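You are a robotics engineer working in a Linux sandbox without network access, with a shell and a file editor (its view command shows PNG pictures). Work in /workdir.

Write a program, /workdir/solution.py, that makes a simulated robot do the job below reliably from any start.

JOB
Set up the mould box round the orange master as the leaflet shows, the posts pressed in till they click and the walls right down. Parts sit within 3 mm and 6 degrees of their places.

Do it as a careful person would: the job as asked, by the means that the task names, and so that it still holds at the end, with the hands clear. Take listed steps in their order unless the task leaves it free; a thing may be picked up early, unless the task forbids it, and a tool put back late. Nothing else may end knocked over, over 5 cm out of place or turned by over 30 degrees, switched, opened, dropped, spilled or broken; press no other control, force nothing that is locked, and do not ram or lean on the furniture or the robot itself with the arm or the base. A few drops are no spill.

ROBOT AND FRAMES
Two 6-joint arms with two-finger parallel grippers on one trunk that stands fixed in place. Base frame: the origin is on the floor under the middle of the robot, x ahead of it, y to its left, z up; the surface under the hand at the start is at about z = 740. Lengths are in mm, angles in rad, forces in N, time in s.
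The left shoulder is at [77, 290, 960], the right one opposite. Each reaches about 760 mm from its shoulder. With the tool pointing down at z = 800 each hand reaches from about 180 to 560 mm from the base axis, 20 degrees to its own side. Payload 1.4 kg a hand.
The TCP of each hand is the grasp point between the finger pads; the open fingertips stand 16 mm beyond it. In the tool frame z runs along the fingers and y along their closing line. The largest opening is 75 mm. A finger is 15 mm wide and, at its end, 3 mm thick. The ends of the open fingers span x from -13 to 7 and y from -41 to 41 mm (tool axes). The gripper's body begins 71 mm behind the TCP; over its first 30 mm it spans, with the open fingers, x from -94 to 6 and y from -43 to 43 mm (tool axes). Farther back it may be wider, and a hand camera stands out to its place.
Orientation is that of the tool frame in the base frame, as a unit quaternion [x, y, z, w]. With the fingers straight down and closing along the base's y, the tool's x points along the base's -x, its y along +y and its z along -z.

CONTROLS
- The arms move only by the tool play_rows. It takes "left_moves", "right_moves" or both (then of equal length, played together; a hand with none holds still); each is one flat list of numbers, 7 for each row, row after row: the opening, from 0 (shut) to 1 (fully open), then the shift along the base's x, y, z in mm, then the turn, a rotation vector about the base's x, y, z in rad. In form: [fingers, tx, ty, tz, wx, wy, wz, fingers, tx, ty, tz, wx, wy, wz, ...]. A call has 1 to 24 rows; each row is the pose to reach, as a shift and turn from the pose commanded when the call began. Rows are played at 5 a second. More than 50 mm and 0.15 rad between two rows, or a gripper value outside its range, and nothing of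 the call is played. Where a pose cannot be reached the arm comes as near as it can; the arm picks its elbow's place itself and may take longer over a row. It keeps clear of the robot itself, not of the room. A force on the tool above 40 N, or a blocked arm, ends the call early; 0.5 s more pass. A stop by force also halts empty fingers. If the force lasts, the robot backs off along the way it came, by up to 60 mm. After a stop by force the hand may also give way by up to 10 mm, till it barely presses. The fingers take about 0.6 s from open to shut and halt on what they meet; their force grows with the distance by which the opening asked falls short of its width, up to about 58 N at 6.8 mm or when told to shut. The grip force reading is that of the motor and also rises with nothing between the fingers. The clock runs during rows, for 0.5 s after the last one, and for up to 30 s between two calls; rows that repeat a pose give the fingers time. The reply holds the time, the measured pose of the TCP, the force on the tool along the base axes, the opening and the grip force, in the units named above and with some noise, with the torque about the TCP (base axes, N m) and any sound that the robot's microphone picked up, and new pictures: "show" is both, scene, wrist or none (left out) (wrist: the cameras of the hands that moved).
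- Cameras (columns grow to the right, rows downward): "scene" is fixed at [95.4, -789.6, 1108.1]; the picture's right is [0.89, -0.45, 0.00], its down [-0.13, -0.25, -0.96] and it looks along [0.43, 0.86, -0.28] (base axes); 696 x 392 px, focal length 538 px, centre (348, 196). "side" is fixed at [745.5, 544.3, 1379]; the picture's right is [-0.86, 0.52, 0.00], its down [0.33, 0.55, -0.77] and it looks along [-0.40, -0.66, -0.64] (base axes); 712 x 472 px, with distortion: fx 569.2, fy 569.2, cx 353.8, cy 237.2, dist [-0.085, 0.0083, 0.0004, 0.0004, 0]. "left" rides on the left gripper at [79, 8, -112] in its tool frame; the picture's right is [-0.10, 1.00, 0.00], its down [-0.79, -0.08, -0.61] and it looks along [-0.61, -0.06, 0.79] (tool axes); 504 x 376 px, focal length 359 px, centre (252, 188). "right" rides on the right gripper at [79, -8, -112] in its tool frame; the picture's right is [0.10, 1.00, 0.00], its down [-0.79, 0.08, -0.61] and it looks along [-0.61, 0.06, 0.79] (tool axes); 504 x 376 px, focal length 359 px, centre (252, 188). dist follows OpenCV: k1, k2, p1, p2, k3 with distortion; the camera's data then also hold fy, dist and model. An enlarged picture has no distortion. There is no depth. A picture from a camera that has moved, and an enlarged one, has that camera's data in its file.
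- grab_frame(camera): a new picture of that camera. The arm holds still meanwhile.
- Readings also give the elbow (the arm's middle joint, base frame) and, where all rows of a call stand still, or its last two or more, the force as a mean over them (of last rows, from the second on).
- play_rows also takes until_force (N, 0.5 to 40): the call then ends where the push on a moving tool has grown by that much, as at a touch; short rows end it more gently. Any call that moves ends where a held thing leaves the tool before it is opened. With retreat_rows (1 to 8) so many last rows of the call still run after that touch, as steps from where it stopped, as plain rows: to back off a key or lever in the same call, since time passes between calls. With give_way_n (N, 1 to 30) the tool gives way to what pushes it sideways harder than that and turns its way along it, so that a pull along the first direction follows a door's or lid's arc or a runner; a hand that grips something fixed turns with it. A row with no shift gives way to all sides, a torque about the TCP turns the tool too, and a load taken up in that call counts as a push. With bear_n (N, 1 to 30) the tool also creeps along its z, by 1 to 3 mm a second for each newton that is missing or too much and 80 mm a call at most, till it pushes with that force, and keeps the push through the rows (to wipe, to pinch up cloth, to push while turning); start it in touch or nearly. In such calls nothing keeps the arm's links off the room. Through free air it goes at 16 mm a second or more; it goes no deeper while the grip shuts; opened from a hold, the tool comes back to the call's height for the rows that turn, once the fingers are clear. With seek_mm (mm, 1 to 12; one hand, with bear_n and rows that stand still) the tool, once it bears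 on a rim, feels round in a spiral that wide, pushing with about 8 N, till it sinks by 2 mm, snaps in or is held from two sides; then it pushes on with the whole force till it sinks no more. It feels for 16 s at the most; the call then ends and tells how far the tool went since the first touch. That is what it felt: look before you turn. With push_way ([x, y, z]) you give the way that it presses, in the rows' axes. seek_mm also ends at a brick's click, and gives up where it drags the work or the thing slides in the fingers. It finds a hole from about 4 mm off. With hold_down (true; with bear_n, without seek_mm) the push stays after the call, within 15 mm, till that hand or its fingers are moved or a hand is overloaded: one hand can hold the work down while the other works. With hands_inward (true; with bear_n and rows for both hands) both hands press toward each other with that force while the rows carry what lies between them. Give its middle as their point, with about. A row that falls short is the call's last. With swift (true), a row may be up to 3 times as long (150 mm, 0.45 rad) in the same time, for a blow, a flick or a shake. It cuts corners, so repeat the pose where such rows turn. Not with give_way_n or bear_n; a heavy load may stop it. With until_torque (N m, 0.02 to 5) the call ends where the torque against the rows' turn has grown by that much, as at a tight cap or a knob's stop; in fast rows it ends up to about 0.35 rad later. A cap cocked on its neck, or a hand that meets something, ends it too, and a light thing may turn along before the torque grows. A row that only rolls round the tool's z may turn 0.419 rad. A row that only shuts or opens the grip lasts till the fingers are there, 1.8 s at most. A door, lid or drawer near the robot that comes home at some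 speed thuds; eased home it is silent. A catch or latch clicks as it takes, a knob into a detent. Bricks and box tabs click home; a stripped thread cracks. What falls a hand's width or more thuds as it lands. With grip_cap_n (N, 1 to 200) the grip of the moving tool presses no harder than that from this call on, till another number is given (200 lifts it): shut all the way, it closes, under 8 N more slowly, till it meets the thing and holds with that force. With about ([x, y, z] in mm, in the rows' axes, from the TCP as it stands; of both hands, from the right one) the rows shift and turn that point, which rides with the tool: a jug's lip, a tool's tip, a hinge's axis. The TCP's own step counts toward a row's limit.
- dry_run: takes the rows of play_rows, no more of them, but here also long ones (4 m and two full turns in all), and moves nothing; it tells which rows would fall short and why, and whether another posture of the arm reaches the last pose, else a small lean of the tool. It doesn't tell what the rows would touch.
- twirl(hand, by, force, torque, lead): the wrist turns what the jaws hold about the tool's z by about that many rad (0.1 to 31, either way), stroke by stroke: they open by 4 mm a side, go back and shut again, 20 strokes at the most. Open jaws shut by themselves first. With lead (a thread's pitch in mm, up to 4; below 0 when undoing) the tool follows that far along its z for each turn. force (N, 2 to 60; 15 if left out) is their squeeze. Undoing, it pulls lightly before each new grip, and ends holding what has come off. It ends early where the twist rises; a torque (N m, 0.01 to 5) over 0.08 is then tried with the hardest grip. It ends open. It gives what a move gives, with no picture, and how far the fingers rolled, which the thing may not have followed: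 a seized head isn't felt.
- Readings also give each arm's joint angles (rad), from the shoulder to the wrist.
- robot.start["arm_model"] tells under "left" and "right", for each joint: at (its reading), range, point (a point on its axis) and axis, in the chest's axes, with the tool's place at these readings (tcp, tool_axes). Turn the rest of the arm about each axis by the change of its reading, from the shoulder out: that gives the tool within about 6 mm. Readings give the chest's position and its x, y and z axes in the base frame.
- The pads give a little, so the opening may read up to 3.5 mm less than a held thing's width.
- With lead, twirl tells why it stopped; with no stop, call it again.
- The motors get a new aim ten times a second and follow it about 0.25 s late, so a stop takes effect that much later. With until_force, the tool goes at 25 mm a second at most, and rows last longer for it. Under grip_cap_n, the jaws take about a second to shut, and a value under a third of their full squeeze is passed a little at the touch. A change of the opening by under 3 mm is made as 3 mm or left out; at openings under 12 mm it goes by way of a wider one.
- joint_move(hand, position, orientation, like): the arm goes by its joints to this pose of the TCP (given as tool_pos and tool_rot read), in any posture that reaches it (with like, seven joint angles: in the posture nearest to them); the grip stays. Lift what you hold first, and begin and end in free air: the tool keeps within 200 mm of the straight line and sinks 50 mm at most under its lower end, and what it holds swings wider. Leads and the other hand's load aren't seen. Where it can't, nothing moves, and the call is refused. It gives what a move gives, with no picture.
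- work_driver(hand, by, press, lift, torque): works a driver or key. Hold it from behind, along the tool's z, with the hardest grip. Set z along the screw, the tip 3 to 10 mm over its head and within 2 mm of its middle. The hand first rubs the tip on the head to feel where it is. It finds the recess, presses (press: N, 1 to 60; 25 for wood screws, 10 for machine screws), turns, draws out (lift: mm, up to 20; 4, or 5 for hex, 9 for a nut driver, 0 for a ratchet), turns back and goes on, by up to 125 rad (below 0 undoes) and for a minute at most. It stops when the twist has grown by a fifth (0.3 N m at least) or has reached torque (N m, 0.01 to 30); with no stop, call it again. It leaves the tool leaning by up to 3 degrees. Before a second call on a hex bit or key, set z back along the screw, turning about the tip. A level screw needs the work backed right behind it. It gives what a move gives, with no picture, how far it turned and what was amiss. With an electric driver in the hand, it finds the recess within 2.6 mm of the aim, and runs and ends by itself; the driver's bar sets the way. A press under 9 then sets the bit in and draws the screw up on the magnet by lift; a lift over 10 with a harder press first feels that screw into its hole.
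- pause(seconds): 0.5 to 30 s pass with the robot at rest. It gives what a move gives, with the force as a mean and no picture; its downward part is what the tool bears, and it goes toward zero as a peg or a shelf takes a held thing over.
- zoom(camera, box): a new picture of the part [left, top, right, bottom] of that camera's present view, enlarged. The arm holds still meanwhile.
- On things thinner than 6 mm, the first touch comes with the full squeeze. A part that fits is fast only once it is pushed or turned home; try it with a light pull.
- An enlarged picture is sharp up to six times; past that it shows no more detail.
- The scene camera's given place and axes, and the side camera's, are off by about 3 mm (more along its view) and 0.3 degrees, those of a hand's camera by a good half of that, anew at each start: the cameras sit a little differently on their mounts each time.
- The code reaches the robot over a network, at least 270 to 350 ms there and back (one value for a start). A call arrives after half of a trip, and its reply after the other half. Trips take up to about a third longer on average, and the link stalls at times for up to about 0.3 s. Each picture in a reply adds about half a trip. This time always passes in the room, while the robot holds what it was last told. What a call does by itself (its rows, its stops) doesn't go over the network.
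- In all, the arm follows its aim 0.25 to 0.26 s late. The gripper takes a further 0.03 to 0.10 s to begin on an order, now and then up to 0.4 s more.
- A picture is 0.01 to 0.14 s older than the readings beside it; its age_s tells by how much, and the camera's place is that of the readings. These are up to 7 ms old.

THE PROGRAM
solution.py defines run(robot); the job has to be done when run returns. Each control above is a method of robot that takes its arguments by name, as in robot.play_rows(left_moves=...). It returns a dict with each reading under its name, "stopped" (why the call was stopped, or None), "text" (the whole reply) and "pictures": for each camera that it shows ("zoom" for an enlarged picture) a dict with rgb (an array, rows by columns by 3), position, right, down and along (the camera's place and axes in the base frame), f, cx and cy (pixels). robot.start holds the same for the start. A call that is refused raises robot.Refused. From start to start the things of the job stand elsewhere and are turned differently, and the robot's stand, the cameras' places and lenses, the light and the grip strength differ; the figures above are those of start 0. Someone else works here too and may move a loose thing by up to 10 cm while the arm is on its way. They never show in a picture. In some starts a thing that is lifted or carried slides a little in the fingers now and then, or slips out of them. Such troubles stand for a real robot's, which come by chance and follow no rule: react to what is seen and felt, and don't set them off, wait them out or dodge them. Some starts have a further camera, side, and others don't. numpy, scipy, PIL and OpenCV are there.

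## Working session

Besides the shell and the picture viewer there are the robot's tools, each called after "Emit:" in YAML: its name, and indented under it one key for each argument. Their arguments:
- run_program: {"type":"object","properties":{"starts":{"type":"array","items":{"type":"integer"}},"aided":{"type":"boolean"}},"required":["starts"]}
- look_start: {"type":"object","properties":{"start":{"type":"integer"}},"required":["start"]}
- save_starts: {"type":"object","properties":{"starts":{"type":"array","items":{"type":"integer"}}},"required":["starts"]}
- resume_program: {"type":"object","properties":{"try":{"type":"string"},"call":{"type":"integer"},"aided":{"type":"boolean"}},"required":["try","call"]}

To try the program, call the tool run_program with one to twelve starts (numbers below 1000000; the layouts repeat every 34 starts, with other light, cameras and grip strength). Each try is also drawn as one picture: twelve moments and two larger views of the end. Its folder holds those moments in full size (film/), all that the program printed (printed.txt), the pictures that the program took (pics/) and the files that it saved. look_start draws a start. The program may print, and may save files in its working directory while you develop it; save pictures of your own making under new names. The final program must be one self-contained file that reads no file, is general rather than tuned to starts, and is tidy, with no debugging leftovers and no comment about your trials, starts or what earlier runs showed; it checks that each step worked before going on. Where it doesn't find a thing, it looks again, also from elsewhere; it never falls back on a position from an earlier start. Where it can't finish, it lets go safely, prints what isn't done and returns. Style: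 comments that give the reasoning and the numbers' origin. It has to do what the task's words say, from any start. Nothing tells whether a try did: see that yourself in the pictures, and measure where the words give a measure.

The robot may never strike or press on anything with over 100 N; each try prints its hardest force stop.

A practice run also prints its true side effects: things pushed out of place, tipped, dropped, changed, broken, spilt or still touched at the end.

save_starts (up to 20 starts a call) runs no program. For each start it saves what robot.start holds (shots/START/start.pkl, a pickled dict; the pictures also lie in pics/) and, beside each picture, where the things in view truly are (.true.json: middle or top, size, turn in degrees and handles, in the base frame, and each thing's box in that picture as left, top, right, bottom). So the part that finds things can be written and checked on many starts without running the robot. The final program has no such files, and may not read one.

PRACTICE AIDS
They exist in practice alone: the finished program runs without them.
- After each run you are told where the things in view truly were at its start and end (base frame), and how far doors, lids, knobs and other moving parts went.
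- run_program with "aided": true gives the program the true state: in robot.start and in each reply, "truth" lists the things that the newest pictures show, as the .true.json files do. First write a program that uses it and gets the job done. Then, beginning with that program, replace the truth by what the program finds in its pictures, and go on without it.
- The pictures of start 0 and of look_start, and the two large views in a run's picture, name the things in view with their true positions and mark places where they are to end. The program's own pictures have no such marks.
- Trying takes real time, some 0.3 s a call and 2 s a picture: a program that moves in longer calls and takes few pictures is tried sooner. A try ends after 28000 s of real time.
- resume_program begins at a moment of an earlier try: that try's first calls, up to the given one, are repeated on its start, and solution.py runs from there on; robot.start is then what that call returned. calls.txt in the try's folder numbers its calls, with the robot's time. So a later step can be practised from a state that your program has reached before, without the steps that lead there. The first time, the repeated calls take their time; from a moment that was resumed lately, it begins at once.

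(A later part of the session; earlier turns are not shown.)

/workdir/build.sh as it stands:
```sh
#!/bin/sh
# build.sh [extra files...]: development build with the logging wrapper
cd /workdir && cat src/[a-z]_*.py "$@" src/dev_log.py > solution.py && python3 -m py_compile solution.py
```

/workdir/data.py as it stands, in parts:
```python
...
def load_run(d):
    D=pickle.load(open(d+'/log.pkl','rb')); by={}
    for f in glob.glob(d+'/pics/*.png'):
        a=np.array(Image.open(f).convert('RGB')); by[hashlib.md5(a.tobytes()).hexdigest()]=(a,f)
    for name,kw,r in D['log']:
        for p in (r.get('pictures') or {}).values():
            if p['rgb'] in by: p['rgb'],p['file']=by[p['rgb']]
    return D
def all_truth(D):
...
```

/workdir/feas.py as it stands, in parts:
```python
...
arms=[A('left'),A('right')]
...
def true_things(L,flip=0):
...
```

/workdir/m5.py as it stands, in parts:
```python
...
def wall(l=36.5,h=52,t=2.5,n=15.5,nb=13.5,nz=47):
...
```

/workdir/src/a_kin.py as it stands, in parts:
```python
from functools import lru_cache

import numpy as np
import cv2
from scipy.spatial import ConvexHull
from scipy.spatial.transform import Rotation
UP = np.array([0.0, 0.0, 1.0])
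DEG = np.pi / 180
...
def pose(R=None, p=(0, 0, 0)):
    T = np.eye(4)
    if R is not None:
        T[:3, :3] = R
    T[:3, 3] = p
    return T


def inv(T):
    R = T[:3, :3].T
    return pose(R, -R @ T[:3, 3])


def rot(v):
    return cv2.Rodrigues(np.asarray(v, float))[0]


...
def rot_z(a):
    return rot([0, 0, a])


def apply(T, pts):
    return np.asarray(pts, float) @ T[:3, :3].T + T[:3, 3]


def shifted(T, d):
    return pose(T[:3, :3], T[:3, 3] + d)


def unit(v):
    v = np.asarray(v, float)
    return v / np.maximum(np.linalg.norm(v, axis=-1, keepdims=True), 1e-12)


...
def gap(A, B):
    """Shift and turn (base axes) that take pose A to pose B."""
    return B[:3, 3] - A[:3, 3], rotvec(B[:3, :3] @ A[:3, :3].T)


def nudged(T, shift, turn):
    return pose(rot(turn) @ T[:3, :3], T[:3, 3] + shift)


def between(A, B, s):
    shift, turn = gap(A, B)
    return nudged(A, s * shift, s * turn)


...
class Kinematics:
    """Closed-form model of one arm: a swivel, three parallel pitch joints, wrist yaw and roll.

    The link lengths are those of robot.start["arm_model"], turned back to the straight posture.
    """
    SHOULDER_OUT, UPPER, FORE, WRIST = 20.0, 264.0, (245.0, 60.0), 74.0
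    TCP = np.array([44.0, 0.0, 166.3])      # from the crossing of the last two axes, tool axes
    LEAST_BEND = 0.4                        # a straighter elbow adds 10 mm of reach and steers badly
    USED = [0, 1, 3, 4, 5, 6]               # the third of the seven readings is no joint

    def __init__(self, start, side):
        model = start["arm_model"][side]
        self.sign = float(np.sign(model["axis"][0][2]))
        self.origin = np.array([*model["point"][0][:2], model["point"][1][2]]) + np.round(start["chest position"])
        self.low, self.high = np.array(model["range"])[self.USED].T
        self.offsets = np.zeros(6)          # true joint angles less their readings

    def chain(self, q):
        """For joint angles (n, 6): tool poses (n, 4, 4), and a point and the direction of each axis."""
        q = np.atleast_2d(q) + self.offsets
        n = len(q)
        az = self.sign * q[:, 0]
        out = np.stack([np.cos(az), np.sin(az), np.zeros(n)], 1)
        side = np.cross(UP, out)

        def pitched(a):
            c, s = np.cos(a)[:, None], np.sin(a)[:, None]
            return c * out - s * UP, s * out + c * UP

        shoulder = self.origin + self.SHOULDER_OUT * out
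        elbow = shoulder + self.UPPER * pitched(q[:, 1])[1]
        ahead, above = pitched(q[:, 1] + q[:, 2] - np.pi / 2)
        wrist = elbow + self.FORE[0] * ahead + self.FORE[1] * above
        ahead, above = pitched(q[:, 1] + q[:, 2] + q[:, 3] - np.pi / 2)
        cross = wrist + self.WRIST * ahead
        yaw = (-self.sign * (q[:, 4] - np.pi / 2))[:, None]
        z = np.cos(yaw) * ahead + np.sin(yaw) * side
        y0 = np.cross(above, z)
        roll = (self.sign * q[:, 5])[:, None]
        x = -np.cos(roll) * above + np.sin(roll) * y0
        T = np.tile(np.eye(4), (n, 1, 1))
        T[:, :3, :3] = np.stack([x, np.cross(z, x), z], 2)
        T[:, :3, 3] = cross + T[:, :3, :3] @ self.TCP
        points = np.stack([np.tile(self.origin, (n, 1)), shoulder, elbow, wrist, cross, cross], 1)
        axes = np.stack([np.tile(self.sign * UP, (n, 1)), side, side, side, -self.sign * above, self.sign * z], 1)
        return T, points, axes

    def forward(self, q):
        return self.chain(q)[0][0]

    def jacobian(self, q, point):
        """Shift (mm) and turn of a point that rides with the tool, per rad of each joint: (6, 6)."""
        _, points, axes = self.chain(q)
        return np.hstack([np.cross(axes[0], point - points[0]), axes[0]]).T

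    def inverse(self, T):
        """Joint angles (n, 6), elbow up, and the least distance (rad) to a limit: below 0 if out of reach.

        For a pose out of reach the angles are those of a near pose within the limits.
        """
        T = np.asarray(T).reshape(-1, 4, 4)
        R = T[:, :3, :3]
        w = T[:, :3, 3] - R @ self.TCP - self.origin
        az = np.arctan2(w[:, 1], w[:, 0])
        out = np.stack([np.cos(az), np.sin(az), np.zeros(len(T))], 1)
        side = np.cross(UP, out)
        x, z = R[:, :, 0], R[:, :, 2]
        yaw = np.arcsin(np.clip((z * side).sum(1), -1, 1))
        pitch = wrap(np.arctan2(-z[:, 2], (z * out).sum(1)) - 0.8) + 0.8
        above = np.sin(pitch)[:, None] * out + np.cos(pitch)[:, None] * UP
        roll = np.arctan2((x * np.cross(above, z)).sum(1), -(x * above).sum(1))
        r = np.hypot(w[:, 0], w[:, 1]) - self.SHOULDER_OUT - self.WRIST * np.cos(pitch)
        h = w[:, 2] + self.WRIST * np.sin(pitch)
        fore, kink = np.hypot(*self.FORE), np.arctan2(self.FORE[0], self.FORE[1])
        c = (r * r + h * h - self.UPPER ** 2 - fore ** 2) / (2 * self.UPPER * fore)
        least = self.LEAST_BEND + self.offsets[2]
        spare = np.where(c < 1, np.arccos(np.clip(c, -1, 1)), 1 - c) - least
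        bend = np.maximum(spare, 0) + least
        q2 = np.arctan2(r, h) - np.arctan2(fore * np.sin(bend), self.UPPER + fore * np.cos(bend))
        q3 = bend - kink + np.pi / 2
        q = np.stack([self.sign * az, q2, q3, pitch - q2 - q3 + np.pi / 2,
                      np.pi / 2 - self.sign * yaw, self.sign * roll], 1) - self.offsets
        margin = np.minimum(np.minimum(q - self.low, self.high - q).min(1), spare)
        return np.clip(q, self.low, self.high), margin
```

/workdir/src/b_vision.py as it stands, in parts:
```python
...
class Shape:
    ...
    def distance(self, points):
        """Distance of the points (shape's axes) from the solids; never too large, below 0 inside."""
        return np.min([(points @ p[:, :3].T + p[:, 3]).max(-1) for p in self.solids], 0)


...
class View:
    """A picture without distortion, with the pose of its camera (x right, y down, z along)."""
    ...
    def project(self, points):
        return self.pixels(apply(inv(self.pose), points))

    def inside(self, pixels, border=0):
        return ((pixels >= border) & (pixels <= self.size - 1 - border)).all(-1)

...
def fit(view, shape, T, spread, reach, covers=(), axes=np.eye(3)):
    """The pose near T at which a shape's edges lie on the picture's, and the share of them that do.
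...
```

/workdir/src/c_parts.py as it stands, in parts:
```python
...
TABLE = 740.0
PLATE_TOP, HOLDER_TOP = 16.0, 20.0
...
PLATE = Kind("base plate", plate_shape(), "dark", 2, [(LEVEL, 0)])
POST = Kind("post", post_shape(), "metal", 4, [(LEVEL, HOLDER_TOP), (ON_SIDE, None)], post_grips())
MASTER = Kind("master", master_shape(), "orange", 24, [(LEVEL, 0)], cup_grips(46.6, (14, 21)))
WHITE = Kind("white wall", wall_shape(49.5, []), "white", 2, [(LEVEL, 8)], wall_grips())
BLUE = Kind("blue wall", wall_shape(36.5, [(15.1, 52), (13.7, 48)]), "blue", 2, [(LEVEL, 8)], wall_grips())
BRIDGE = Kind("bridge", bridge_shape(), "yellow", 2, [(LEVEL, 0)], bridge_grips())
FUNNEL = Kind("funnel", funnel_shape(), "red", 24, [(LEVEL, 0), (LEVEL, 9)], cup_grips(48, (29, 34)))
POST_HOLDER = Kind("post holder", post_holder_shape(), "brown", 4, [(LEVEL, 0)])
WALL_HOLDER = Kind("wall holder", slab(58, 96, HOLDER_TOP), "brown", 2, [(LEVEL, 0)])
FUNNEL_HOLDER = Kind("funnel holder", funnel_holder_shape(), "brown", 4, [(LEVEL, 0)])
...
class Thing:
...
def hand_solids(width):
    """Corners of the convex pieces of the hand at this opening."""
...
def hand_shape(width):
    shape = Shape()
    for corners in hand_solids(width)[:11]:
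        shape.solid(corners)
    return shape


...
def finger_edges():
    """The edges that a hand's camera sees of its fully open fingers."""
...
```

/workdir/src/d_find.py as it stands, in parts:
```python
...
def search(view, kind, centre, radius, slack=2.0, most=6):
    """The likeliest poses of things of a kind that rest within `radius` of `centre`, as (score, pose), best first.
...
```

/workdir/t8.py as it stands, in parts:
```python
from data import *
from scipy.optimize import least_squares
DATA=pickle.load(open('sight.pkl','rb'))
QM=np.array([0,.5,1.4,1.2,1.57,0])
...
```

View /workdir/pics/m.png

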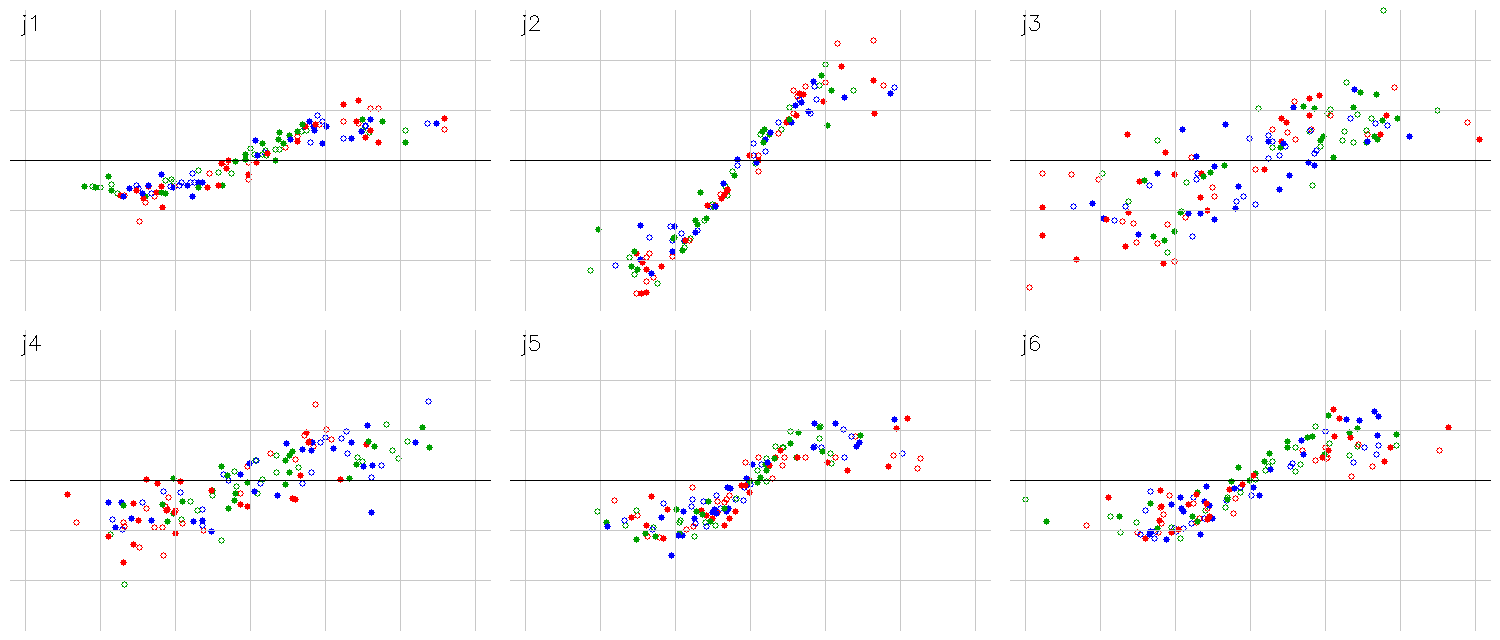

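```bash
cd /workdir && python3 - <<'E'
s=open('src/a_kin.py').read()
s=s.replace('''from scipy.spatial import ConvexHull''','''from scipy.optimize import least_squares
from scipy.spatial import ConvexHull''').replace("from functools import lru_cache","from functools import lru_cache\nfrom itertools import product")
s=s.replace('''    USED = [0, 1, 3, 4, 5, 6]               # the third of the seven readings is no joint

    def __init__(self, start, side):''','''    USED = [0, 1, 3, 4, 5, 6]               # the third of the seven readings is no joint
    MIDDLE = np.array([0, 0.5, 1.4, 1.2, 1.57, 0])      # a usual working posture

    def __init__(self, start, side, gains=np.zeros(6)):''')
s=s.replace('''        self.offsets = np.zeros(6)          # true joint angles less their readings
''','''        # The true joint angles less their readings: in the usual posture, and for each rad away from it.
        self.offsets, self.gains = np.zeros(6), gains

    def errors(self, q):
        return self.offsets + self.gains * (q - self.MIDDLE)
''')
s=s.replace("q = np.atleast_2d(q) + self.offsets","q = np.atleast_2d(q + self.errors(q))")
s=s.replace("least = self.LEAST_BEND + self.offsets[2]","least = self.LEAST_BEND + self.errors(self.LEAST_BEND - kink + np.pi / 2)[2]")
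s=s.replace('''self.sign * roll], 1) - self.offsets
''','''self.sign * roll], 1)
        q -= self.errors(q) / (1 + self.gains)
''')
open('src/a_kin.py','w').write(s)
E
cat > src/f_arm.py <<'E'


# ---------------------------------------------------------------- moving an arm

class Trouble(Exception):
    """A move didn't go as planned; the job looks again and makes a new plan."""


class Arm:
    """One arm. Its commands are kept as joint angles, since friction and give are the joints' own."""
    # Measured on the robot. A sliding joint stops LAG short of its aim, give or take SCATTER.
    LAG = np.array([0.26, 0.78, 0.45, 0.36, 0.36, 0.32]) * DEG
    SCATTER = np.array([0.12, 0.25, 0.3, 0.2, 0.15, 0.15]) * DEG
    STIFFNESS = np.array([75, 75, 75, 11, 11, 11]) * 1000.0        # N mm per rad that the aim lies off
    GAINS = np.array([-0.45, 0, -0.57, -0.95, -0.14, 0]) * DEG     # play and sag, see Kinematics.errors

    def __init__(self, robot, side):
        self.robot, self.side = robot, side
        self.motors = Kinematics(robot.start, side)                 # as the robot reckons
        self.true = Kinematics(robot.start, side, self.GAINS)       # with the errors that the pictures show
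        self.solve = self.true.inverse
        self.held = self.in_hand = None
        self.read(robot.start)
        self.aim, self.aim_known, self.opening, self.lean = self.q, False, 75.0, np.zeros(6)
        self.lens = View(robot.start["pictures"][side])
        read_tool = pose(Rotation.from_quat(robot.start[side + "_tool_rot"]).as_matrix(), robot.start[side + "_tool_pos"])
        self.given_mount = self.mount = inv(read_tool) @ self.lens.pose

    def read(self, reply):
        self.q = np.array(reply[self.side + "_joint angles"])[Kinematics.USED]
        self.width = reply[self.side + "_gripper_width"]
        self.reply = reply

    @property
    def tool(self):
        return self.true.forward(self.q)

    @property
    def part(self):
        return self.tool @ self.in_hand

    def play(self, aims, **options):
        """Plays joint aims, one a row; steps over the limit for a row are split."""
        rows = []
        low = self.motors.low.copy()
        low[2] = Kinematics.LEAST_BEND - np.arctan2(*Kinematics.FORE) + np.pi / 2 - 0.03
        aims = np.clip(aims, low + 0.005, self.motors.high - 0.005)
        for a, b in zip([self.aim, *aims], aims):
            shift, turn = gap(self.motors.forward(a), self.motors.forward(b))
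            n = 1 + int(max(np.linalg.norm(shift) / 46, np.linalg.norm(turn) / 0.14))
            rows += list(np.linspace(a, b, n + 1)[1:])
        for first in range(0, len(rows), 24):
            start, some = self.motors.forward(self.aim), rows[first:first + 24]
            moves = [float(v) for T in self.motors.chain(some)[0] for v in np.r_[self.opening / 75, np.r_[gap(start, T)]]]
            self.read(self.robot.play_rows(**{self.side + "_moves": moves}, **options))
            if self.reply["stopped"]:
                # The robot has set its own aim near where the arm stands.
                self.aim, self.aim_known, self.lean = self.q, False, np.zeros(6)
                raise Trouble("the %s arm stopped: %s" % (self.side, self.reply["stopped"]))
            self.aim = some[-1]

    def take_aim(self):
        """In free air: rows are relative to the robot's aim, which only joint_move sets outright."""
        T = self.motors.forward(self.aim)
        try:
            self.read(self.robot.joint_move(hand=self.side, position=T[:3, 3].tolist(),
                                            orientation=Rotation.from_matrix(T[:3, :3]).as_quat().tolist(),
                                            like=np.insert(self.aim, 2, 0).tolist()))
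            self.aim_known = True
        except self.robot.Refused:
            pass

    def leaning(self, point, force):
        """How far the aims must lie beyond the joints for a point of the hand to push with this force."""
        return self.true.jacobian(self.q, point)[:3].T @ force / self.STIFFNESS

    def follow(self, path, step=40.0, lean=np.zeros(6)):
        """Goes along joint angles (n, 6) at about `step` mm a row, each aim led by its joint's lag."""
        path = np.vstack([self.q, path])
        tools = self.true.chain(path)[0]
        turns = np.linalg.norm(np.diff(path, axis=0), axis=1)
        way = np.r_[0, np.cumsum(np.maximum(np.linalg.norm(np.diff(tools[:, :3, 3], axis=0), axis=1), 300 * turns) + 1e-6)]
        n = int(np.ceil(way[-1] / step)) + 2
        speed = np.minimum(np.minimum(np.arange(n) + 1, n - np.arange(n)), 3.0)
        stops = np.r_[0, np.cumsum(speed)] * way[-1] / speed.sum()
        rows = np.stack([np.interp(stops, way, joint) for joint in path.T], 1)
        aims, lead, turned = [], np.zeros(6), rows[0]
        for row in rows[1:]:
            # A joint that has hardly anywhere to go is left sticking where it is.
            going = np.abs(row - turned) > 0.15 * DEG
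            lead, turned = np.where(going, np.sign(row - turned) * self.LAG, lead), np.where(going, row, turned)
            aims.append(row + lead + lean)
        self.play(aims + aims[-1:] * 2)         # the arm needs 0.9 s to come to rest

    def line(self, start, end):
        """Joint angles along the straight way between two tool poses."""
        return self.solve([between(start, end, s) for s in np.linspace(0, 1, 9)[1:]])[0]

    def straight(self, goal, step=20.0, **options):
        self.follow(self.line(self.tool, goal), step, **options)

    def rise(self, height, step=20.0):
        self.straight(shifted(self.tool, height * UP), step)

    def lowest(self, tools):
        """How high the hand and what it holds are at their lowest, over the table or the robot's platform."""
        points = np.vstack(hand_solids(self.opening) + ([apply(self.in_hand, self.held.kind.corners)] if self.held else []))
        world = points @ tools[:, :3, :3].transpose(0, 2, 1) + tools[:, None, :3, 3]
        return (world[:, :, 2] - 70 * np.clip((195 - world[:, :, 0]) / 20, 0, 1)).min(1)

    def lifted(self, q, height):
        """The same postures, raised as far as needed to clear a height; at full reach they come inward."""
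        tools = self.true.chain(q)[0]
        for _ in range(3):
            tools[:, 2, 3] += np.maximum(height - self.lowest(self.true.chain(q)[0]), 0)
            q = self.solve(tools)[0]
        return q

    def travel(self, goal, height):
        """Up to a height that clears the things, across by the joints, and down to the goal."""
        if not self.aim_known:
            self.straight(self.true.forward(self.lifted(self.q, height)))
            self.take_aim()
        across = self.lifted(np.linspace(*self.lifted(np.vstack([self.q, self.solve(goal)[0]]), height), 25), height)
        first, last = self.true.chain(across[[0, -1]])[0]
        self.follow(np.vstack([self.line(self.tool, first), across, self.line(last, goal)]))
        self.aim_known &= np.abs(self.aim - self.q).max() < 2.5 * DEG

    def nudge(self, errors, held_still=()):
        """One small move that makes errors(q) least; a joint that moves lands a little off, so few are moved."""
        now = errors(self.q)
        slopes = np.stack([(errors(self.q + 1e-3 * e) - now) / 1e-3 for e in np.eye(6)], 1)
        best, least = np.zeros(6), np.inf
        for moved in np.array(list(product((False, True), repeat=6))[1:]):
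            if not moved[list(held_still)].any():
                A = slopes[:, moved]
                turn = np.linalg.solve(A.T @ A + np.eye(moved.sum()) / (6 * DEG) ** 2, -A.T @ now)
                cost = ((now + A @ turn) ** 2).sum() + ((A * self.SCATTER[moved]) ** 2).sum()
                if cost < least:
                    best, least = np.zeros(6), cost
                    best[moved] = turn
        aim = self.q + best + np.sign(best) * self.LAG
        # A joint that stuck though it was asked the same way before is asked a little harder.
        stuck = np.sign(best) * (self.aim - aim) > -0.1 * DEG
        self.play([np.where(stuck & (best != 0), self.aim + np.sign(best) * 0.15 * DEG, aim)] * 3)

    def relax(self):
        """Takes the aim back to where the arm stands, so that it won't jump when the fingers open."""
        self.play([*np.linspace(self.aim, self.q, 4)[1:], self.q])

    def grip(self, opening, **options):
        self.opening = opening
        self.play([self.aim], **options)

    def facing(self, target, distance, turn=0.0, slant=0.0, roll=0.0):
        """Tool pose that shows the target clear of the fingers (None if there is none).

        It looks `turn` degrees aside from the shoulder's line and at least `slant` degrees off the vertical.
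        """
        ray = unit(self.mount[:3, :3] @ [0, -0.24, 1])        # the middle of the picture's upper half
        azimuth = np.arctan2(*(target - self.true.origin)[1::-1]) + turn * DEG
        for steep in np.arange(slant, 70, 5) * DEG:
            R = rot_z(azimuth) @ rot([0, np.arcsin(-ray[0]) - steep, 0]) @ np.diag([-1.0, 1, -1]) @ rot(roll * DEG * ray)
            T = pose(R, target - R @ (self.mount[:3, 3] + distance * ray))
            if self.solve(T)[1][0] > 0.05 and self.lowest(T[None])[0] > TABLE + 95:
                return T
        return None

    def view(self, picture):
        """The picture, with the camera where it truly is."""
        view = View(picture)
        view.q = self.motors.inverse(view.pose @ inv(self.given_mount))[0][0]
        view.tool = self.true.forward(view.q)
        view.pose = view.tool @ self.mount
        view.covers = [(hand_shape(round(self.width)), view.tool, 1.5)]
        return view

    def picture(self):
        return self.view(self.robot.grab_frame(camera=self.side)["pictures"][self.side])

    def zoom(self, points, most=4.0):
        """An enlarged picture that holds the points, as far as the camera sees them."""
        self.lens.pose, size = self.tool @ self.mount, self.lens.size
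        pixels = np.clip(self.lens.project(points), 0, size)
        share = np.clip(((np.ptp(pixels, axis=0) + 24) / size).max(), 1 / most, 1)
        if share > 0.85:
            return self.picture()
        corner = np.clip((pixels.min(0) + pixels.max(0) - share * size) / 2, 0, (1 - share) * size)
        box = [int(v) for v in (*corner, *(corner + share * size))]
        return self.view(self.robot.zoom(camera=self.side, box=box)["pictures"]["zoom"])

    def find_mount(self, view):
        """The open fingers show how far the camera sits from its given place. Tells whether they did."""
        view.covers = []
        T, support = fit(view, finger_edges(), view.tool, (2, 2, 2, 0.15, 0.15, 0.15), 5, axes=view.tool[:3, :3])
        if support > 0.6:
            self.mount = pose(None, -(inv(view.tool) @ T)[:3, 3]) @ self.mount
        return support > 0.6
E
cat > src/g_scene.py <<'E'


# ---------------------------------------------------------------- knowing where things are

COUNTS = {POST: 4, MASTER: 1, WHITE: 2, BLUE: 2, BRIDGE: 1, FUNNEL: 1, POST_HOLDER: 1, FUNNEL_HOLDER: 1}
# Places to look at, each a hand's picture apart: a first round, and a second one between them.
FIRST_LOOKS = [(x, y) for y, xs in ((130, (330, 490, 650)), (350, (650, 490, 330)), (-50, (330, 490, 650)), (-250, (650, 490, 330))) for x in xs]
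SECOND_LOOKS = [(x, y) for y in (460, 240, 40, -150, -350) for x in (260, 410, 570, 720)]


def flipped(kind, T):
    """A lying post looks much the same end for end."""
    return nudged(T @ pose(None, kind.middle), np.zeros(3), np.pi * UP) @ pose(None, -kind.middle)


def levelled(kind, T):
    """The pose with its tilt taken out, if it is near one of the kind's ways to rest."""
    ups = [rest[2, :3] @ turn[:3, :3] for rest in kind.rests for turn in kind.turns]
    up = T[:3, :3] @ max(ups, key=lambda up: up @ T[2, :3])
    if up[2] < np.cos(8 * DEG):
        return T
    return nudged(T @ pose(None, kind.middle), np.zeros(3), np.cross(up, UP)) @ pose(None, -kind.middle)


class Scene:
    """The arms' cameras, and what they have shown of the things on the table."""

    def __init__(self, robot):
        self.robot = robot
        self.arms = [Arm(robot, "left"), Arm(robot, "right")]
        self.things, self.plate, self.working = [], None, None

    def others(self, *some):
        return [thing for thing in self.things if thing not in some]

    def built(self):
        return [thing for thing in self.things if thing.place is not None]

    def height(self):
        """A height at which the hand clears everything; a post in its holder is the tallest loose thing."""
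        resting = self.others(*[arm.held for arm in self.arms])
        return max([TABLE + 76] + [apply(thing.T, thing.kind.corners)[:, 2].max() for thing in resting]) + 28

    def park(self, arm):
        """Beside the robot and high up, out of the other arm's way."""
        side = np.sign(arm.true.origin[1])
        arm.travel(pose(rot_z(0.5 * side) @ np.diag([-1.0, 1, -1]), [290, 440 * side, 960]), self.height())

    def travel(self, arm, goal):
        if self.working is not arm:
            self.park(next(other for other in self.arms if other is not arm))
            self.working = arm
        arm.travel(goal, self.height())

    def turn_to(self, arm, target, *how):
        """Brings the arm's camera to bear on a point; tells whether the arm can do so."""
        goal = arm.facing(np.asarray(target, float), *how)
        if goal is not None:
            if not arm.held:
                arm.opening = 75.0
            self.travel(arm, goal)
        return goal is not None

    def nearer_arm(self, point):
        return min(self.arms, key=lambda arm: np.linalg.norm(arm.true.origin[:2] - point[:2]) - 120 * (arm is self.working))

    def covers(self, view, *but):
        """What may hide something in this view; the margins allow for the doubt about its place."""
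        return [(thing.kind.shape, thing.T, 1.0) for thing in self.others(*but)
                if view.inside(view.project(thing.middle), -view.f / 3)]

    def set_plate(self, T):
        self.plate.T = T
        for thing in self.built():
            thing.T = T @ thing.place

    # ------------------------------------------------------------ the arms' own errors

    def spot_plate(self, view, centre, radius):
        """The plate's pose in a wide picture whose camera may be some degrees off, or None."""
        fits = [fit(view, PLATE.shape, T, (20, 20, 12, 3, 3, 4), reach)
                for score, T in search(view, PLATE, centre, radius, 5.0, 3) if score > 0.3 for reach in (16, 8)]
        T, support = max(fits, key=lambda found: found[1], default=(None, 0))
        self.robot.note("spot", support, T)  #DEV
        return T if support > 0.45 else None

    def calibrate(self):
        """Sees the plate from seven postures of each arm and finds the joints' errors that make them agree."""
        for arm in self.arms:
            if not arm.find_mount(arm.view(self.robot.start["pictures"][arm.side])):
                arm.grip(75.0)
                arm.find_mount(arm.picture())
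        for _ in range(3):
            sightings, T = [], None
            for x, y in sorted(FIRST_LOOKS + SECOND_LOOKS + [(450, 0)], key=lambda at: np.hypot(at[0] - 450, at[1]))[:12]:
                arm = self.nearer_arm(np.array([x, y + 1]))
                if T is None and self.turn_to(arm, [x, y, TABLE], 400, 0, 15):
                    T = self.spot_plate(arm.picture(), np.array([x, y]), 220)
            if T is None:
                continue
            for arm in self.arms:
                for how in ((290, 0, 25, 0), (250, 35, 35, 15), (250, -35, 35, -15), (260, 0, 52, 0),
                            (250, 0, 15, 60), (250, 0, 15, -60), (330, 0, 35, 0)):
                    if self.turn_to(arm, [*T[:2, 3], TABLE + PLATE_TOP], *how):
                        view = arm.picture()
                        seen = self.spot_plate(view, T[:2, 3], 140)
                        if seen is not None:
                            sightings.append((arm, view.q, inv(view.pose) @ seen))
                            self.agree(sightings)
                            T = arm.true.forward(view.q) @ arm.mount @ sightings[-1][2]
            if all(sum(arm is s[0] for s in sightings) >= 4 for arm in self.arms):
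                T, misses = self.agree(sightings)
                print("cal", len(sightings), misses.round(1), [(a.true.offsets / DEG).round(1) for a in self.arms])  #DEV
                # The joints' play leaves about 1 mm; far more means that the plate was moved meanwhile.
                if np.sort(misses)[-2] < 4:
                    self.plate = Thing(PLATE, T)
                    self.things.append(self.plate)
                    return
        raise Trouble("the base plate wasn't found")

    def agree(self, sightings):
        """Sets the joints' offsets; gives the plate's pose and how far (mm) each sighting misses it."""
        def seen():
            return [arm.true.forward(q) @ arm.mount @ T for arm, q, T in sightings]

        def plate(x):
            return pose(rot_z(x[14] * DEG), [x[12], x[13], TABLE])

        def misses(x):
            for arm, offsets in zip(self.arms, x[:12].reshape(2, 6)):
                arm.true.offsets = offsets * DEG
            # A turn counts as it would at 300 mm; the plate looks the same turned by half a turn.
            gaps = [np.r_[gap(plate(x), T @ PLATE.turns[int(T[:3, 0] @ plate(x)[:3, 0] < 0)])] for T in seen()]
            return np.r_[(gaps * np.array([1, 1, 1, 300, 300, 300])).ravel(), x[:12] / np.tile([1, 1.2, 1.5, 2, 2, 3], 2)]

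        last = seen()[-1]
        first = np.r_[np.zeros(12), last[:2, 3], np.arctan2(last[1, 0], last[0, 0]) / DEG]
        x = least_squares(misses, first, loss="soft_l1", max_nfev=40).x
        return plate(x), np.sqrt((misses(x)[:-12].reshape(-1, 6) ** 2).mean(1))

    # ------------------------------------------------------------ the parts

    def examine(self, arm, kind, T, but=()):
        """Fits a thing that may lie at T in an enlarged picture: its pose, and how well the edges bear it out."""
        view = arm.zoom(apply(T, kind.corners))
        covers = self.covers(view, *but)
        starts = [T, flipped(kind, T)] if kind is POST and abs(T[2, 2]) < 0.5 else [T]
        fits = [fit(view, kind.shape, start, (5, 5, 2.5, 1.5, 1.5, 4), reach, covers) for start in starts for reach in (5, 2.5)]
        self.robot.note("examine", arm.side, kind.name, T, fits)  #DEV
        T, support = max(fits, key=lambda found: found[1])
        return levelled(kind, T), support

    def taken(self, kind, T, but=()):
        """Whether a known thing is where this one is supposed to be; holders do hold things."""
        middle = apply(T, kind.middle)
        return any(np.linalg.norm(thing.middle - middle) < 18 if thing.kind is kind else
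                   thing.kind.shape.distance(apply(inv(thing.T), middle[None]))[0] < 0 for thing in self.others(*but))

    def candidates(self, arm, kind, view, centre, radius, known):
        """Adds to `known` what the view shows of a kind, as [merit, pose]: a thing seen twice is there once."""
        for score, T in search(view, kind, centre, radius, 5.0 if kind is POST_HOLDER else 2.8):
            middle = apply(T, kind.middle)
            same = [entry for entry in known if np.linalg.norm((apply(entry[1], kind.middle) - middle)[:2]) < 19]
            sure = sum(merit > SURE for merit, _ in known) >= self.missing(kind)
            if (score < 0.45 or min(np.linalg.norm(middle - other.true.origin) for other in self.arms) > 780
                    or self.taken(kind, T) or any(merit > SURE for merit, _ in same) or sure):
                continue
            T, support = self.examine(arm, kind, T)
            self.robot.note("cand", arm.side, kind.name, score, support, T)  #DEV
            if not same:
                known.append([score * support, T])
            elif score * support > same[0][0]:
                same[0][:] = score * support, T

    def missing(self, kind):
        return COUNTS[kind] - sum(thing.kind is kind for thing in self.things)

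    def survey(self, looks, thorough=False):
        """Looks at places in turn for the things that are missing, till each is found beyond doubt."""
        found = {kind: [] for kind in COUNTS if self.missing(kind) and (thorough or len(kind.holds))}
        for x, y, turn in looks:
            wanted = [kind for kind in found if sum(merit > SURE for merit, _ in found[kind]) < self.missing(kind)]
            arm = self.arms[0] if y > 20 else self.arms[1]
            if wanted and self.turn_to(arm, [x, y, TABLE], 340, turn, 5):
                view = arm.picture()
                for kind in wanted:
                    self.candidates(arm, kind, view, np.array([x, y]), 260, found[kind])
        for merit, T, kind in sorted(([*entry, kind] for kind in found for entry in found[kind]), key=lambda entry: -entry[0]):
            if merit > LIKELY and self.missing(kind) and not self.taken(kind, T):
                self.things.append(Thing(kind, T))

    def find_all(self):
        self.survey([(x, y, 0) for x, y in FIRST_LOOKS], True)
        self.survey([(x, y, 20) for x, y in SECOND_LOOKS])
        # The walls stand in a row in their holder.
        walls = [thing for thing in self.things if thing.kind in (WHITE, BLUE) and thing.T[2, 2] > 0.9]
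        if walls:
            yaw = np.angle(sum((wall.T[0, 0] + 1j * wall.T[1, 0]) ** 2 for wall in walls)) / 2
            self.things.append(Thing(WALL_HOLDER, pose(rot_z(yaw), [*np.mean([wall.middle for wall in walls], 0)[:2], TABLE])))


SURE, LIKELY = 0.45, 0.2
E
cat > exp6.py <<'E'
WALL_LIMIT = 400
def run(robot):
    np.set_printoptions(precision=2, suppress=True, linewidth=200)
    S = Scene(robot); S.calibrate(); S.find_all()
    robot.note("things", [(t.kind.name, t.T) for t in S.things]); print(len(S.things), "things")
    S.park(S.working)
E
./build.sh exp6.py; cat > t11.py <<'E'
from data import *
class R(Fake):
    def note(s,*a): s.last=a
for d in sorted(glob.glob('runs/009_start4[0356]')):
    D=load_run(d); rob=R(D['log'][0][2]); S=Scene(rob); t0=time.time()
    for a in S.arms: a.find_mount(a.view(rob.start['pictures'][a.side]))
    P=[t for t in true_things(all_truth(D)) if t.kind is PLATE][0].T
    pics=[(kw['camera'],r['pictures'][kw['camera']]) for n,kw,r in D['log'] if n=='grab_frame']; sg=[]; sup=[]
    for c,p in pics[:7]+pics[13:20]:
        a=S.arms[c=='right']; v=a.view(p); T=S.spot_plate(v,P[:2,3],140); sup.append(rob.last[1])
        if T is not None: sg.append((a,v.q,inv(v.pose)@T)); T,m=S.agree(sg)
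    print(d,np.array(sup),m,T[:2,3]-P[:2,3],[a.true.offsets/DEG for a in S.arms],time.time()-t0)
E
python3 t11.py
```

```text
runs/009_start40 [0.64 0.66 0.67 0.7  0.63 0.66 0.69 0.64 0.66 0.56 0.6  0.66 0.65 0.66] [0.74 0.69 0.7  0.8  1.07 1.24 0.64 0.77 0.71 0.88 0.95 1.1  0.86 1.16] [-1.61 -9.17] [array([ 1.77, -0.19,  0.4 , -1.39,  1.26, -0.08]), array([-1.34,  0.65, -0.23,  2.68,  0.15, -0.86])] 9.016360521316528
runs/009_start43 [0.66 0.69 0.7  0.73 0.69 0.67 0.7  0.64 0.63 0.66 0.65 0.65 0.6  0.67] [0.36 0.58 0.53 0.78 1.07 1.39 0.57 0.71 0.72 0.67 0.89 0.5  1.11 1.13] [-2.69 -6.27] [array([-0.53, -0.27,  0.77, -0.19, -2.79,  2.32]), array([ 0.44,  0.06,  0.22,  0.97,  1.75, -4.97])] 9.759769678115845
runs/009_start45 [0.63 0.63 0.66 0.66 0.56 0.61 0.69 0.69 0.69 0.69 0.7  0.64 0.65 0.71] [0.74 1.07 0.73 0.57 0.88 1.19 0.78 1.   0.81 0.62 0.99 1.21 1.05 1.14] [ -1.77 -18.29] [array([ 4.87, -0.48,  0.21, -3.96,  4.28, -0.99]), array([-2.53,  0.91, -0.12,  4.8 ,  1.41,  1.01])] 10.647966861724854
runs/009_start46 [0.66 0.6  0.65 0.66 0.63 0.64 0.65 0.65 0.61 0.64 0.62 0.61 0.58 0.65] [0.55 0.64 0.7  0.75 0.76 1.09 0.87 0.67 0.79 0.56 0.97 0.96 0.97 1.03] [-3.26 -5.03] [array([ 0.32, -0.13,  0.34, -0.15, -0.41,  3.24]), array([ 0.2 , -0.01,  0.48,  1.15,  2.1 , -0.34])] 9.916697025299072
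```

```bash
cd /workdir && cat > t12.py <<'E'
from data import *
class R(Fake):
    def note(s,*a): s.last=a
ALL=[]
for d in sorted(glob.glob('runs/00[89]_start*')):
    D=load_run(d); rob=R(D['log'][0][2]); S=Scene(rob)
    for a in S.arms: a.find_mount(a.view(rob.start['pictures'][a.side]))
    P=[t for t in true_things(all_truth(D)) if t.kind is PLATE][0].T
    pics=[(kw['camera'],r['pictures'][kw['camera']]) for n,kw,r in D['log'] if n=='grab_frame']; sg=[]
    for c,p in pics[:7]+pics[13:20]:
        a=S.arms[c=='right']; v=a.view(p); T=S.spot_plate(v,P[:2,3],80)
        if T is not None: sg.append((c,v.q,a.mount@inv(v.pose)@T))
    ALL.append((d,P,sg))
pickle.dump(ALL,open('plate_sg.pkl','wb'))
E
python3 t12.py; cat > t13.py <<'E'
from data import *
ALL=pickle.load(open('plate_sg.pkl','rb'))
for d,P,sg in ALL:
    msg=d[-2:]
    for side in('left','right'):
        K=Kinematics(st,side,Arm.GAINS); q=np.array([s[1] for s in sg if s[0]==side]); M=np.array([s[2] for s in sg if s[0]==side])
        def res(x):
            K.offsets=x[:6]*DEG; W=K.chain(q)[0]@M; G=nudged(P,[x[6],x[7],0],[0,0,x[8]*DEG])
            return np.r_[(np.array([np.r_[gap(G,w@PLATE.turns[int(w[:3,0]@G[:3,0]<0)])] for w in W])*[1,1,1,300,300,300]).ravel(),x/[3,3,3,3,3,3,4,4,.3]]
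        r=least_squares(res,np.zeros(9)); msg+=' | %s %.2f'%(r.x,np.sqrt(np.mean(r.fun[:-9]**2)))
    print(msg)
E
python3 t13.py
```

```text
34 | [ 0.15  0.04  0.28  0.45  1.36 -1.59 -0.24  3.96 -0.15] 0.76 | [ 0.42 -0.32  0.82  0.2   1.27 -2.   -3.4  -3.82  0.06] 0.80
35 | [-0.09 -0.83  1.89  1.23  1.64  4.   -8.63  3.81  0.13] 0.89 | [ 0.91 -0.85  1.48 -0.92  2.51 -2.92 -1.96 -5.01  0.1 ] 0.78
36 | [ 0.37 -0.47  0.99 -0.65  2.01  2.63 -0.39  2.85 -0.1 ] 0.55 | [-0.38 -0.08  0.62  0.56 -0.36  2.19 -3.07 -0.88 -0.06] 0.79
37 | [ 0.21 -0.43  1.01 -0.78  1.66 -2.29  0.82  6.27 -0.23] 0.76 | [-0.81 -0.34  1.15 -0.14 -1.43  1.35 -1.36 -1.14  0.01] 0.83
38 | [ 0.   -0.15  0.66  0.57  0.48  3.7  -3.78 -0.01  0.1 ] 0.79 | [-0.07  0.13 -0.03  1.78  0.21 -1.18 -5.17 -2.74 -0.06] 0.65
39 | [ 0.57 -0.23  0.92 -1.51  1.41  0.3   3.31  1.89 -0.18] 0.91 | [ 0.38 -0.61  1.74  1.27  2.23 -3.56 -9.93 -7.06 -0.01] 1.08
40 | [ 0.36 -0.39  0.77 -1.55  1.19 -0.52  4.62  1.6  -0.19] 0.76 | [-0.65  0.66 -0.24  2.63  0.1  -1.32 -5.28 -3.96  0.  ] 0.88
41 | [ 0.45 -0.18  0.45 -0.59  0.83 -4.59  0.64  4.13 -0.13] 0.67 | [-0.43 -0.37  1.38 -1.81 -1.4  -1.28  4.43 -1.36  0.19] 1.14
42 | [ 0.7  -0.82  1.35 -2.65  1.42  3.36  5.6  -0.82 -0.13] 0.79 | [-0.24 -0.03  0.52 -0.46  0.22 -1.08  2.74 -4.42  0.23] 0.95
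43 | [-1.2  -0.54  1.2  -0.34 -2.82  1.83 -1.25 -1.25  0.06] 0.76 | [ 0.44  0.11  0.17  0.96  1.69 -5.19 -2.56 -6.    0.12] 0.81
44 | [-0.31 -0.45  1.35 -0.94 -0.99 -1.45  0.21  2.02 -0.07] 0.66 | [-0.37 -0.29  1.02 -1.22 -0.44  2.44  3.96 -0.64  0.12] 0.96
45 | [ 1.97 -0.92  0.94 -4.12  4.16 -1.27  9.68  1.84 -0.3 ] 0.82 | [ -0.55   0.86  -0.03   4.65   1.38   0.3  -12.66  -5.73  -0.2 ] 0.92
46 | [-0.48 -0.28  0.62 -0.27 -0.45  2.82  0.7   0.94 -0.06] 0.75 | [ 0.28 -0.08  0.61  1.03  2.02 -0.77 -3.76 -4.17  0.06] 0.81
```

```bash
cd /workdir && cat > t13.py <<'E'
from data import *
ALL=pickle.load(open('plate_sg.pkl','rb'))
PR=dict(off=[3]*6,ht=[8]*3,hr=[2]*2,bt=[8]*3,br=[1]*2,link=[8]*4,gain=[1.5]*6,axis=[1]*4)
for use in ([],['ht'],['hr'],['ht','hr'],['bt'],['br'],['link'],['gain'],['bt','ht'],['link','ht'],['link','bt'],['gain','bt']):
  E=[];X=[]; names=['off']+use; pr=np.concatenate([PR[n] for n in names]); cut=np.cumsum([len(PR[n]) for n in names])[:-1]
  for d,P,sg in ALL:
    for side in('left','right'):
        K=Kinematics(st,side,Arm.GAINS); q=np.array([s[1] for s in sg if s[0]==side]); M=np.array([s[2] for s in sg if s[0]==side])
        K.offsets=np.zeros(6); W=K.chain(q)[0]@M; M=np.array([m@PLATE.turns[int(w[:3,0]@P[:3,0]<0)] for m,w in zip(M,W)]); o=K.origin.copy()
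        def res(x):
            p=dict(zip(names,np.split(x,cut))); K.offsets=p['off']*DEG; K.gains=Arm.GAINS+p.get('gain',0)*DEG
            l=p.get('link',np.zeros(4)); K.UPPER=264+l[0]; K.FORE=(245+l[1],60); K.WRIST=74+l[2]; K.SHOULDER_OUT=20+l[3]
            H=pose(rot(np.r_[p.get('hr',[0,0]),0]*DEG),p.get('ht',(0,0,0)))
            B=pose(None,o+p.get('bt',0))@pose(rot(np.r_[p.get('br',[0,0]),0]*DEG))@pose(None,-o)
            W=B@K.chain(q)[0]@H@M
            e=np.c_[W[:,:3,3]-P[:3,3],300*Rotation.from_matrix(W[:,:3,:3]@P[:3,:3].T).as_rotvec()]; e[:,5]-=0.8*e[:,5].mean()
            return np.r_[e.ravel(),x/pr]
        r=least_squares(res,np.zeros(len(pr))); E.append(2*r.cost); X.append(r.x)
  print(use,'chi2 mean %.1f max %.1f'%(np.mean(E),np.max(E))); print('   mean',np.mean(X,0)); print('   sd  ',np.std(X,0)); print('   45  ',X[22],X[23])
E
python3 t13.py
```

```text
[] chi2 mean 57.7 max 241.7
   mean [ 0.26  0.3  -0.1   0.22  0.77 -0.17]
   sd   [0.86 1.22 1.81 2.22 1.46 2.46]
   45   [ 2.9  -2.45  3.47 -5.07  4.2  -0.94] [-1.02  3.69 -4.97  6.44  1.38  0.26]
['ht'] chi2 mean 48.6 max 239.5
   mean [ 0.15  0.11 -0.06  0.37  0.79 -0.22 -0.28  0.16  1.38]
   sd   [0.89 1.04 1.71 2.34 1.45 2.47 1.11 1.47 1.72]
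   45   [ 2.88 -1.98  3.47 -5.53  4.2  -0.96  1.05  0.11 -3.52] [-1.02  3.29 -4.61  6.47  1.37  0.26 -1.25 -0.03  1.6 ]
['hr'] chi2 mean 51.7 max 201.8
   mean [ 0.27  0.16  0.11 -0.01  0.77 -0.17  0.04  0.19]
   sd   [0.87 1.09 1.61 2.02 1.46 2.47 0.11 0.23]
   45   [ 2.93 -2.39  3.39 -4.99  4.31 -0.9   0.12 -0.06] [-1.05  3.09 -4.02  5.47  1.28  0.19  0.11  0.78]
['ht', 'hr'] chi2 mean 42.2 max 194.3
   mean [ 0.13 -0.13  0.25  0.13  0.74 -0.23 -0.56  0.2   1.67  0.04  0.2 ]
   sd   [0.89 0.84 1.43 2.11 1.47 2.48 1.15 1.51 1.84 0.13 0.24]
   45   [ 2.93 -1.89  3.32 -5.4   4.31 -0.91  1.21  0.22 -3.5   0.12 -0.08] [-1.07  2.28 -3.29  5.49  1.27  0.18 -2.26  0.21  3.24  0.12  0.85]
['bt'] chi2 mean 28.7 max 55.0
   mean [-0.   -0.52  0.46  0.51  0.76 -0.26  0.87  0.64 -3.43]
   sd   [0.56 0.37 0.48 1.76 1.45 2.52 5.74 4.12 1.68]
   45   [  1.61  -0.94  -0.33  -2.85   4.15  -1.47 -12.06  -3.63  -5.71] [-0.34  0.28 -0.37  5.55  1.38  0.4  14.85  5.28 -5.94]
['br'] chi2 mean 45.5 max 233.7
   mean [ 0.21  0.59 -0.09  0.21  0.2   0.1  -0.01 -0.65]
   sd   [0.86 1.49 1.78 2.2  1.52 2.44 0.45 0.32]
   45   [ 2.86 -2.32  3.45 -5.06  3.95 -0.82  0.16 -0.26] [-1.05  4.54 -4.9   6.36  1.03  0.4   0.25 -0.9 ]
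['link'] chi2 mean 36.7 max 84.2
   mean [ 0.26 -0.75  0.98  0.23  0.77 -0.17  2.05  0.8   4.22  1.78]
   sd   [0.86 0.44 0.63 1.75 1.46 2.46 1.64 1.27 1.62 4.19]
   45   [ 2.88 -1.09  0.12 -3.13  4.18 -0.98  1.2   1.56  5.16 -9.61] [-1.02  0.21 -0.06  5.29  1.38  0.18  1.21  2.07  5.34 11.62]
['gain'] chi2 mean 34.7 max 92.8
   mean [ 0.53  0.41 -0.23  0.45  0.77 -0.18 -0.38  0.04  0.67  0.8   0.04  0.02]
   sd   [0.79 1.39 2.04 2.48 1.46 2.46 0.43 0.34 0.61 0.45 0.22 0.11]
   45   [ 2.7  -2.64  3.63 -5.13  4.18 -1.05  0.3   0.49  0.03  0.45  0.13 -0.03] [ 0.16  4.51 -5.99  7.56  1.38  0.19 -1.6   0.36  2.41  1.9  -0.04  0.26]
['bt', 'ht'] chi2 mean 23.5 max 46.6
   mean [-0.03 -0.49  0.46  0.48  0.78 -0.28  1.09  0.55 -2.68 -0.05  0.15  0.64]
   sd   [0.57 0.34 0.47 1.66 1.45 2.52 5.77 3.63 1.84 0.74 1.37 1.02]
   45   [  1.6   -0.6   -0.91  -2.62   4.15  -1.48 -12.56  -3.02  -4.94   0.83  -0.5    0.8 ] [-0.34  0.42 -0.18  5.21  1.39  0.4  14.93  5.09 -2.02  0.54  0.36  2.11]
['link', 'ht'] chi2 mean 24.7 max 48.5
   mean [ 0.15 -0.73  0.89  0.29  0.79 -0.22  2.55  0.83  2.59  1.27  0.09  0.15  2.37]
   sd   [0.88 0.38 0.56 1.78 1.45 2.46 1.88 1.29 2.27 3.8  0.77 1.42 3.4 ]
   45   [ 2.8  -0.86 -0.04 -3.2   4.19 -1.04  0.56  0.87  7.91 -8.64  0.62 -0.52 -4.16] [-1.02  0.27 -0.27  5.44  1.39  0.18  3.35  2.27 -2.2  10.47  1.06  0.31  9.63]
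['link', 'bt'] chi2 mean 27.5 max 53.8
   mean [-0.   -0.72  0.71  0.46  0.76 -0.26  1.43 -0.34  2.23 -0.53  1.29  0.78 -2.94]
   sd   [0.56 0.37 0.52 1.65 1.45 2.52 1.07 1.08 1.18 1.9  5.95 4.42 2.07]
   45   [  1.62  -0.92  -0.75  -2.46   4.15  -1.47   0.56   2.66   2.49  -5.27 -10.61  -4.68  -4.43] [-0.34 -0.12  0.55  5.02  1.38  0.41  0.38 -0.64  5.09 -0.33 16.28  6.49 -0.43]
['gain', 'bt'] chi2 mean 24.7 max 49.5
   mean [ 0.19 -0.09  0.52  0.14  0.76 -0.27 -0.29 -0.06  0.34  0.57 -0.04  0.   -0.02  0.69 -0.41]
   sd   [0.61 0.46 0.66 1.64 1.45 2.52 0.22 0.18 0.24 0.26 0.24 0.08 5.8  3.64 1.77]
   45   [  2.04   0.42  -1.82  -2.58   4.15  -1.38  -0.57  -0.04   0.69   0.69   0.47   0.18 -15.65  -0.22  -2.88] [ 0.29  0.89 -0.17  4.91  1.38  0.39 -0.89 -0.42  0.04  0.36 -0.54  0.06 13.93  4.62 -1.45]
```

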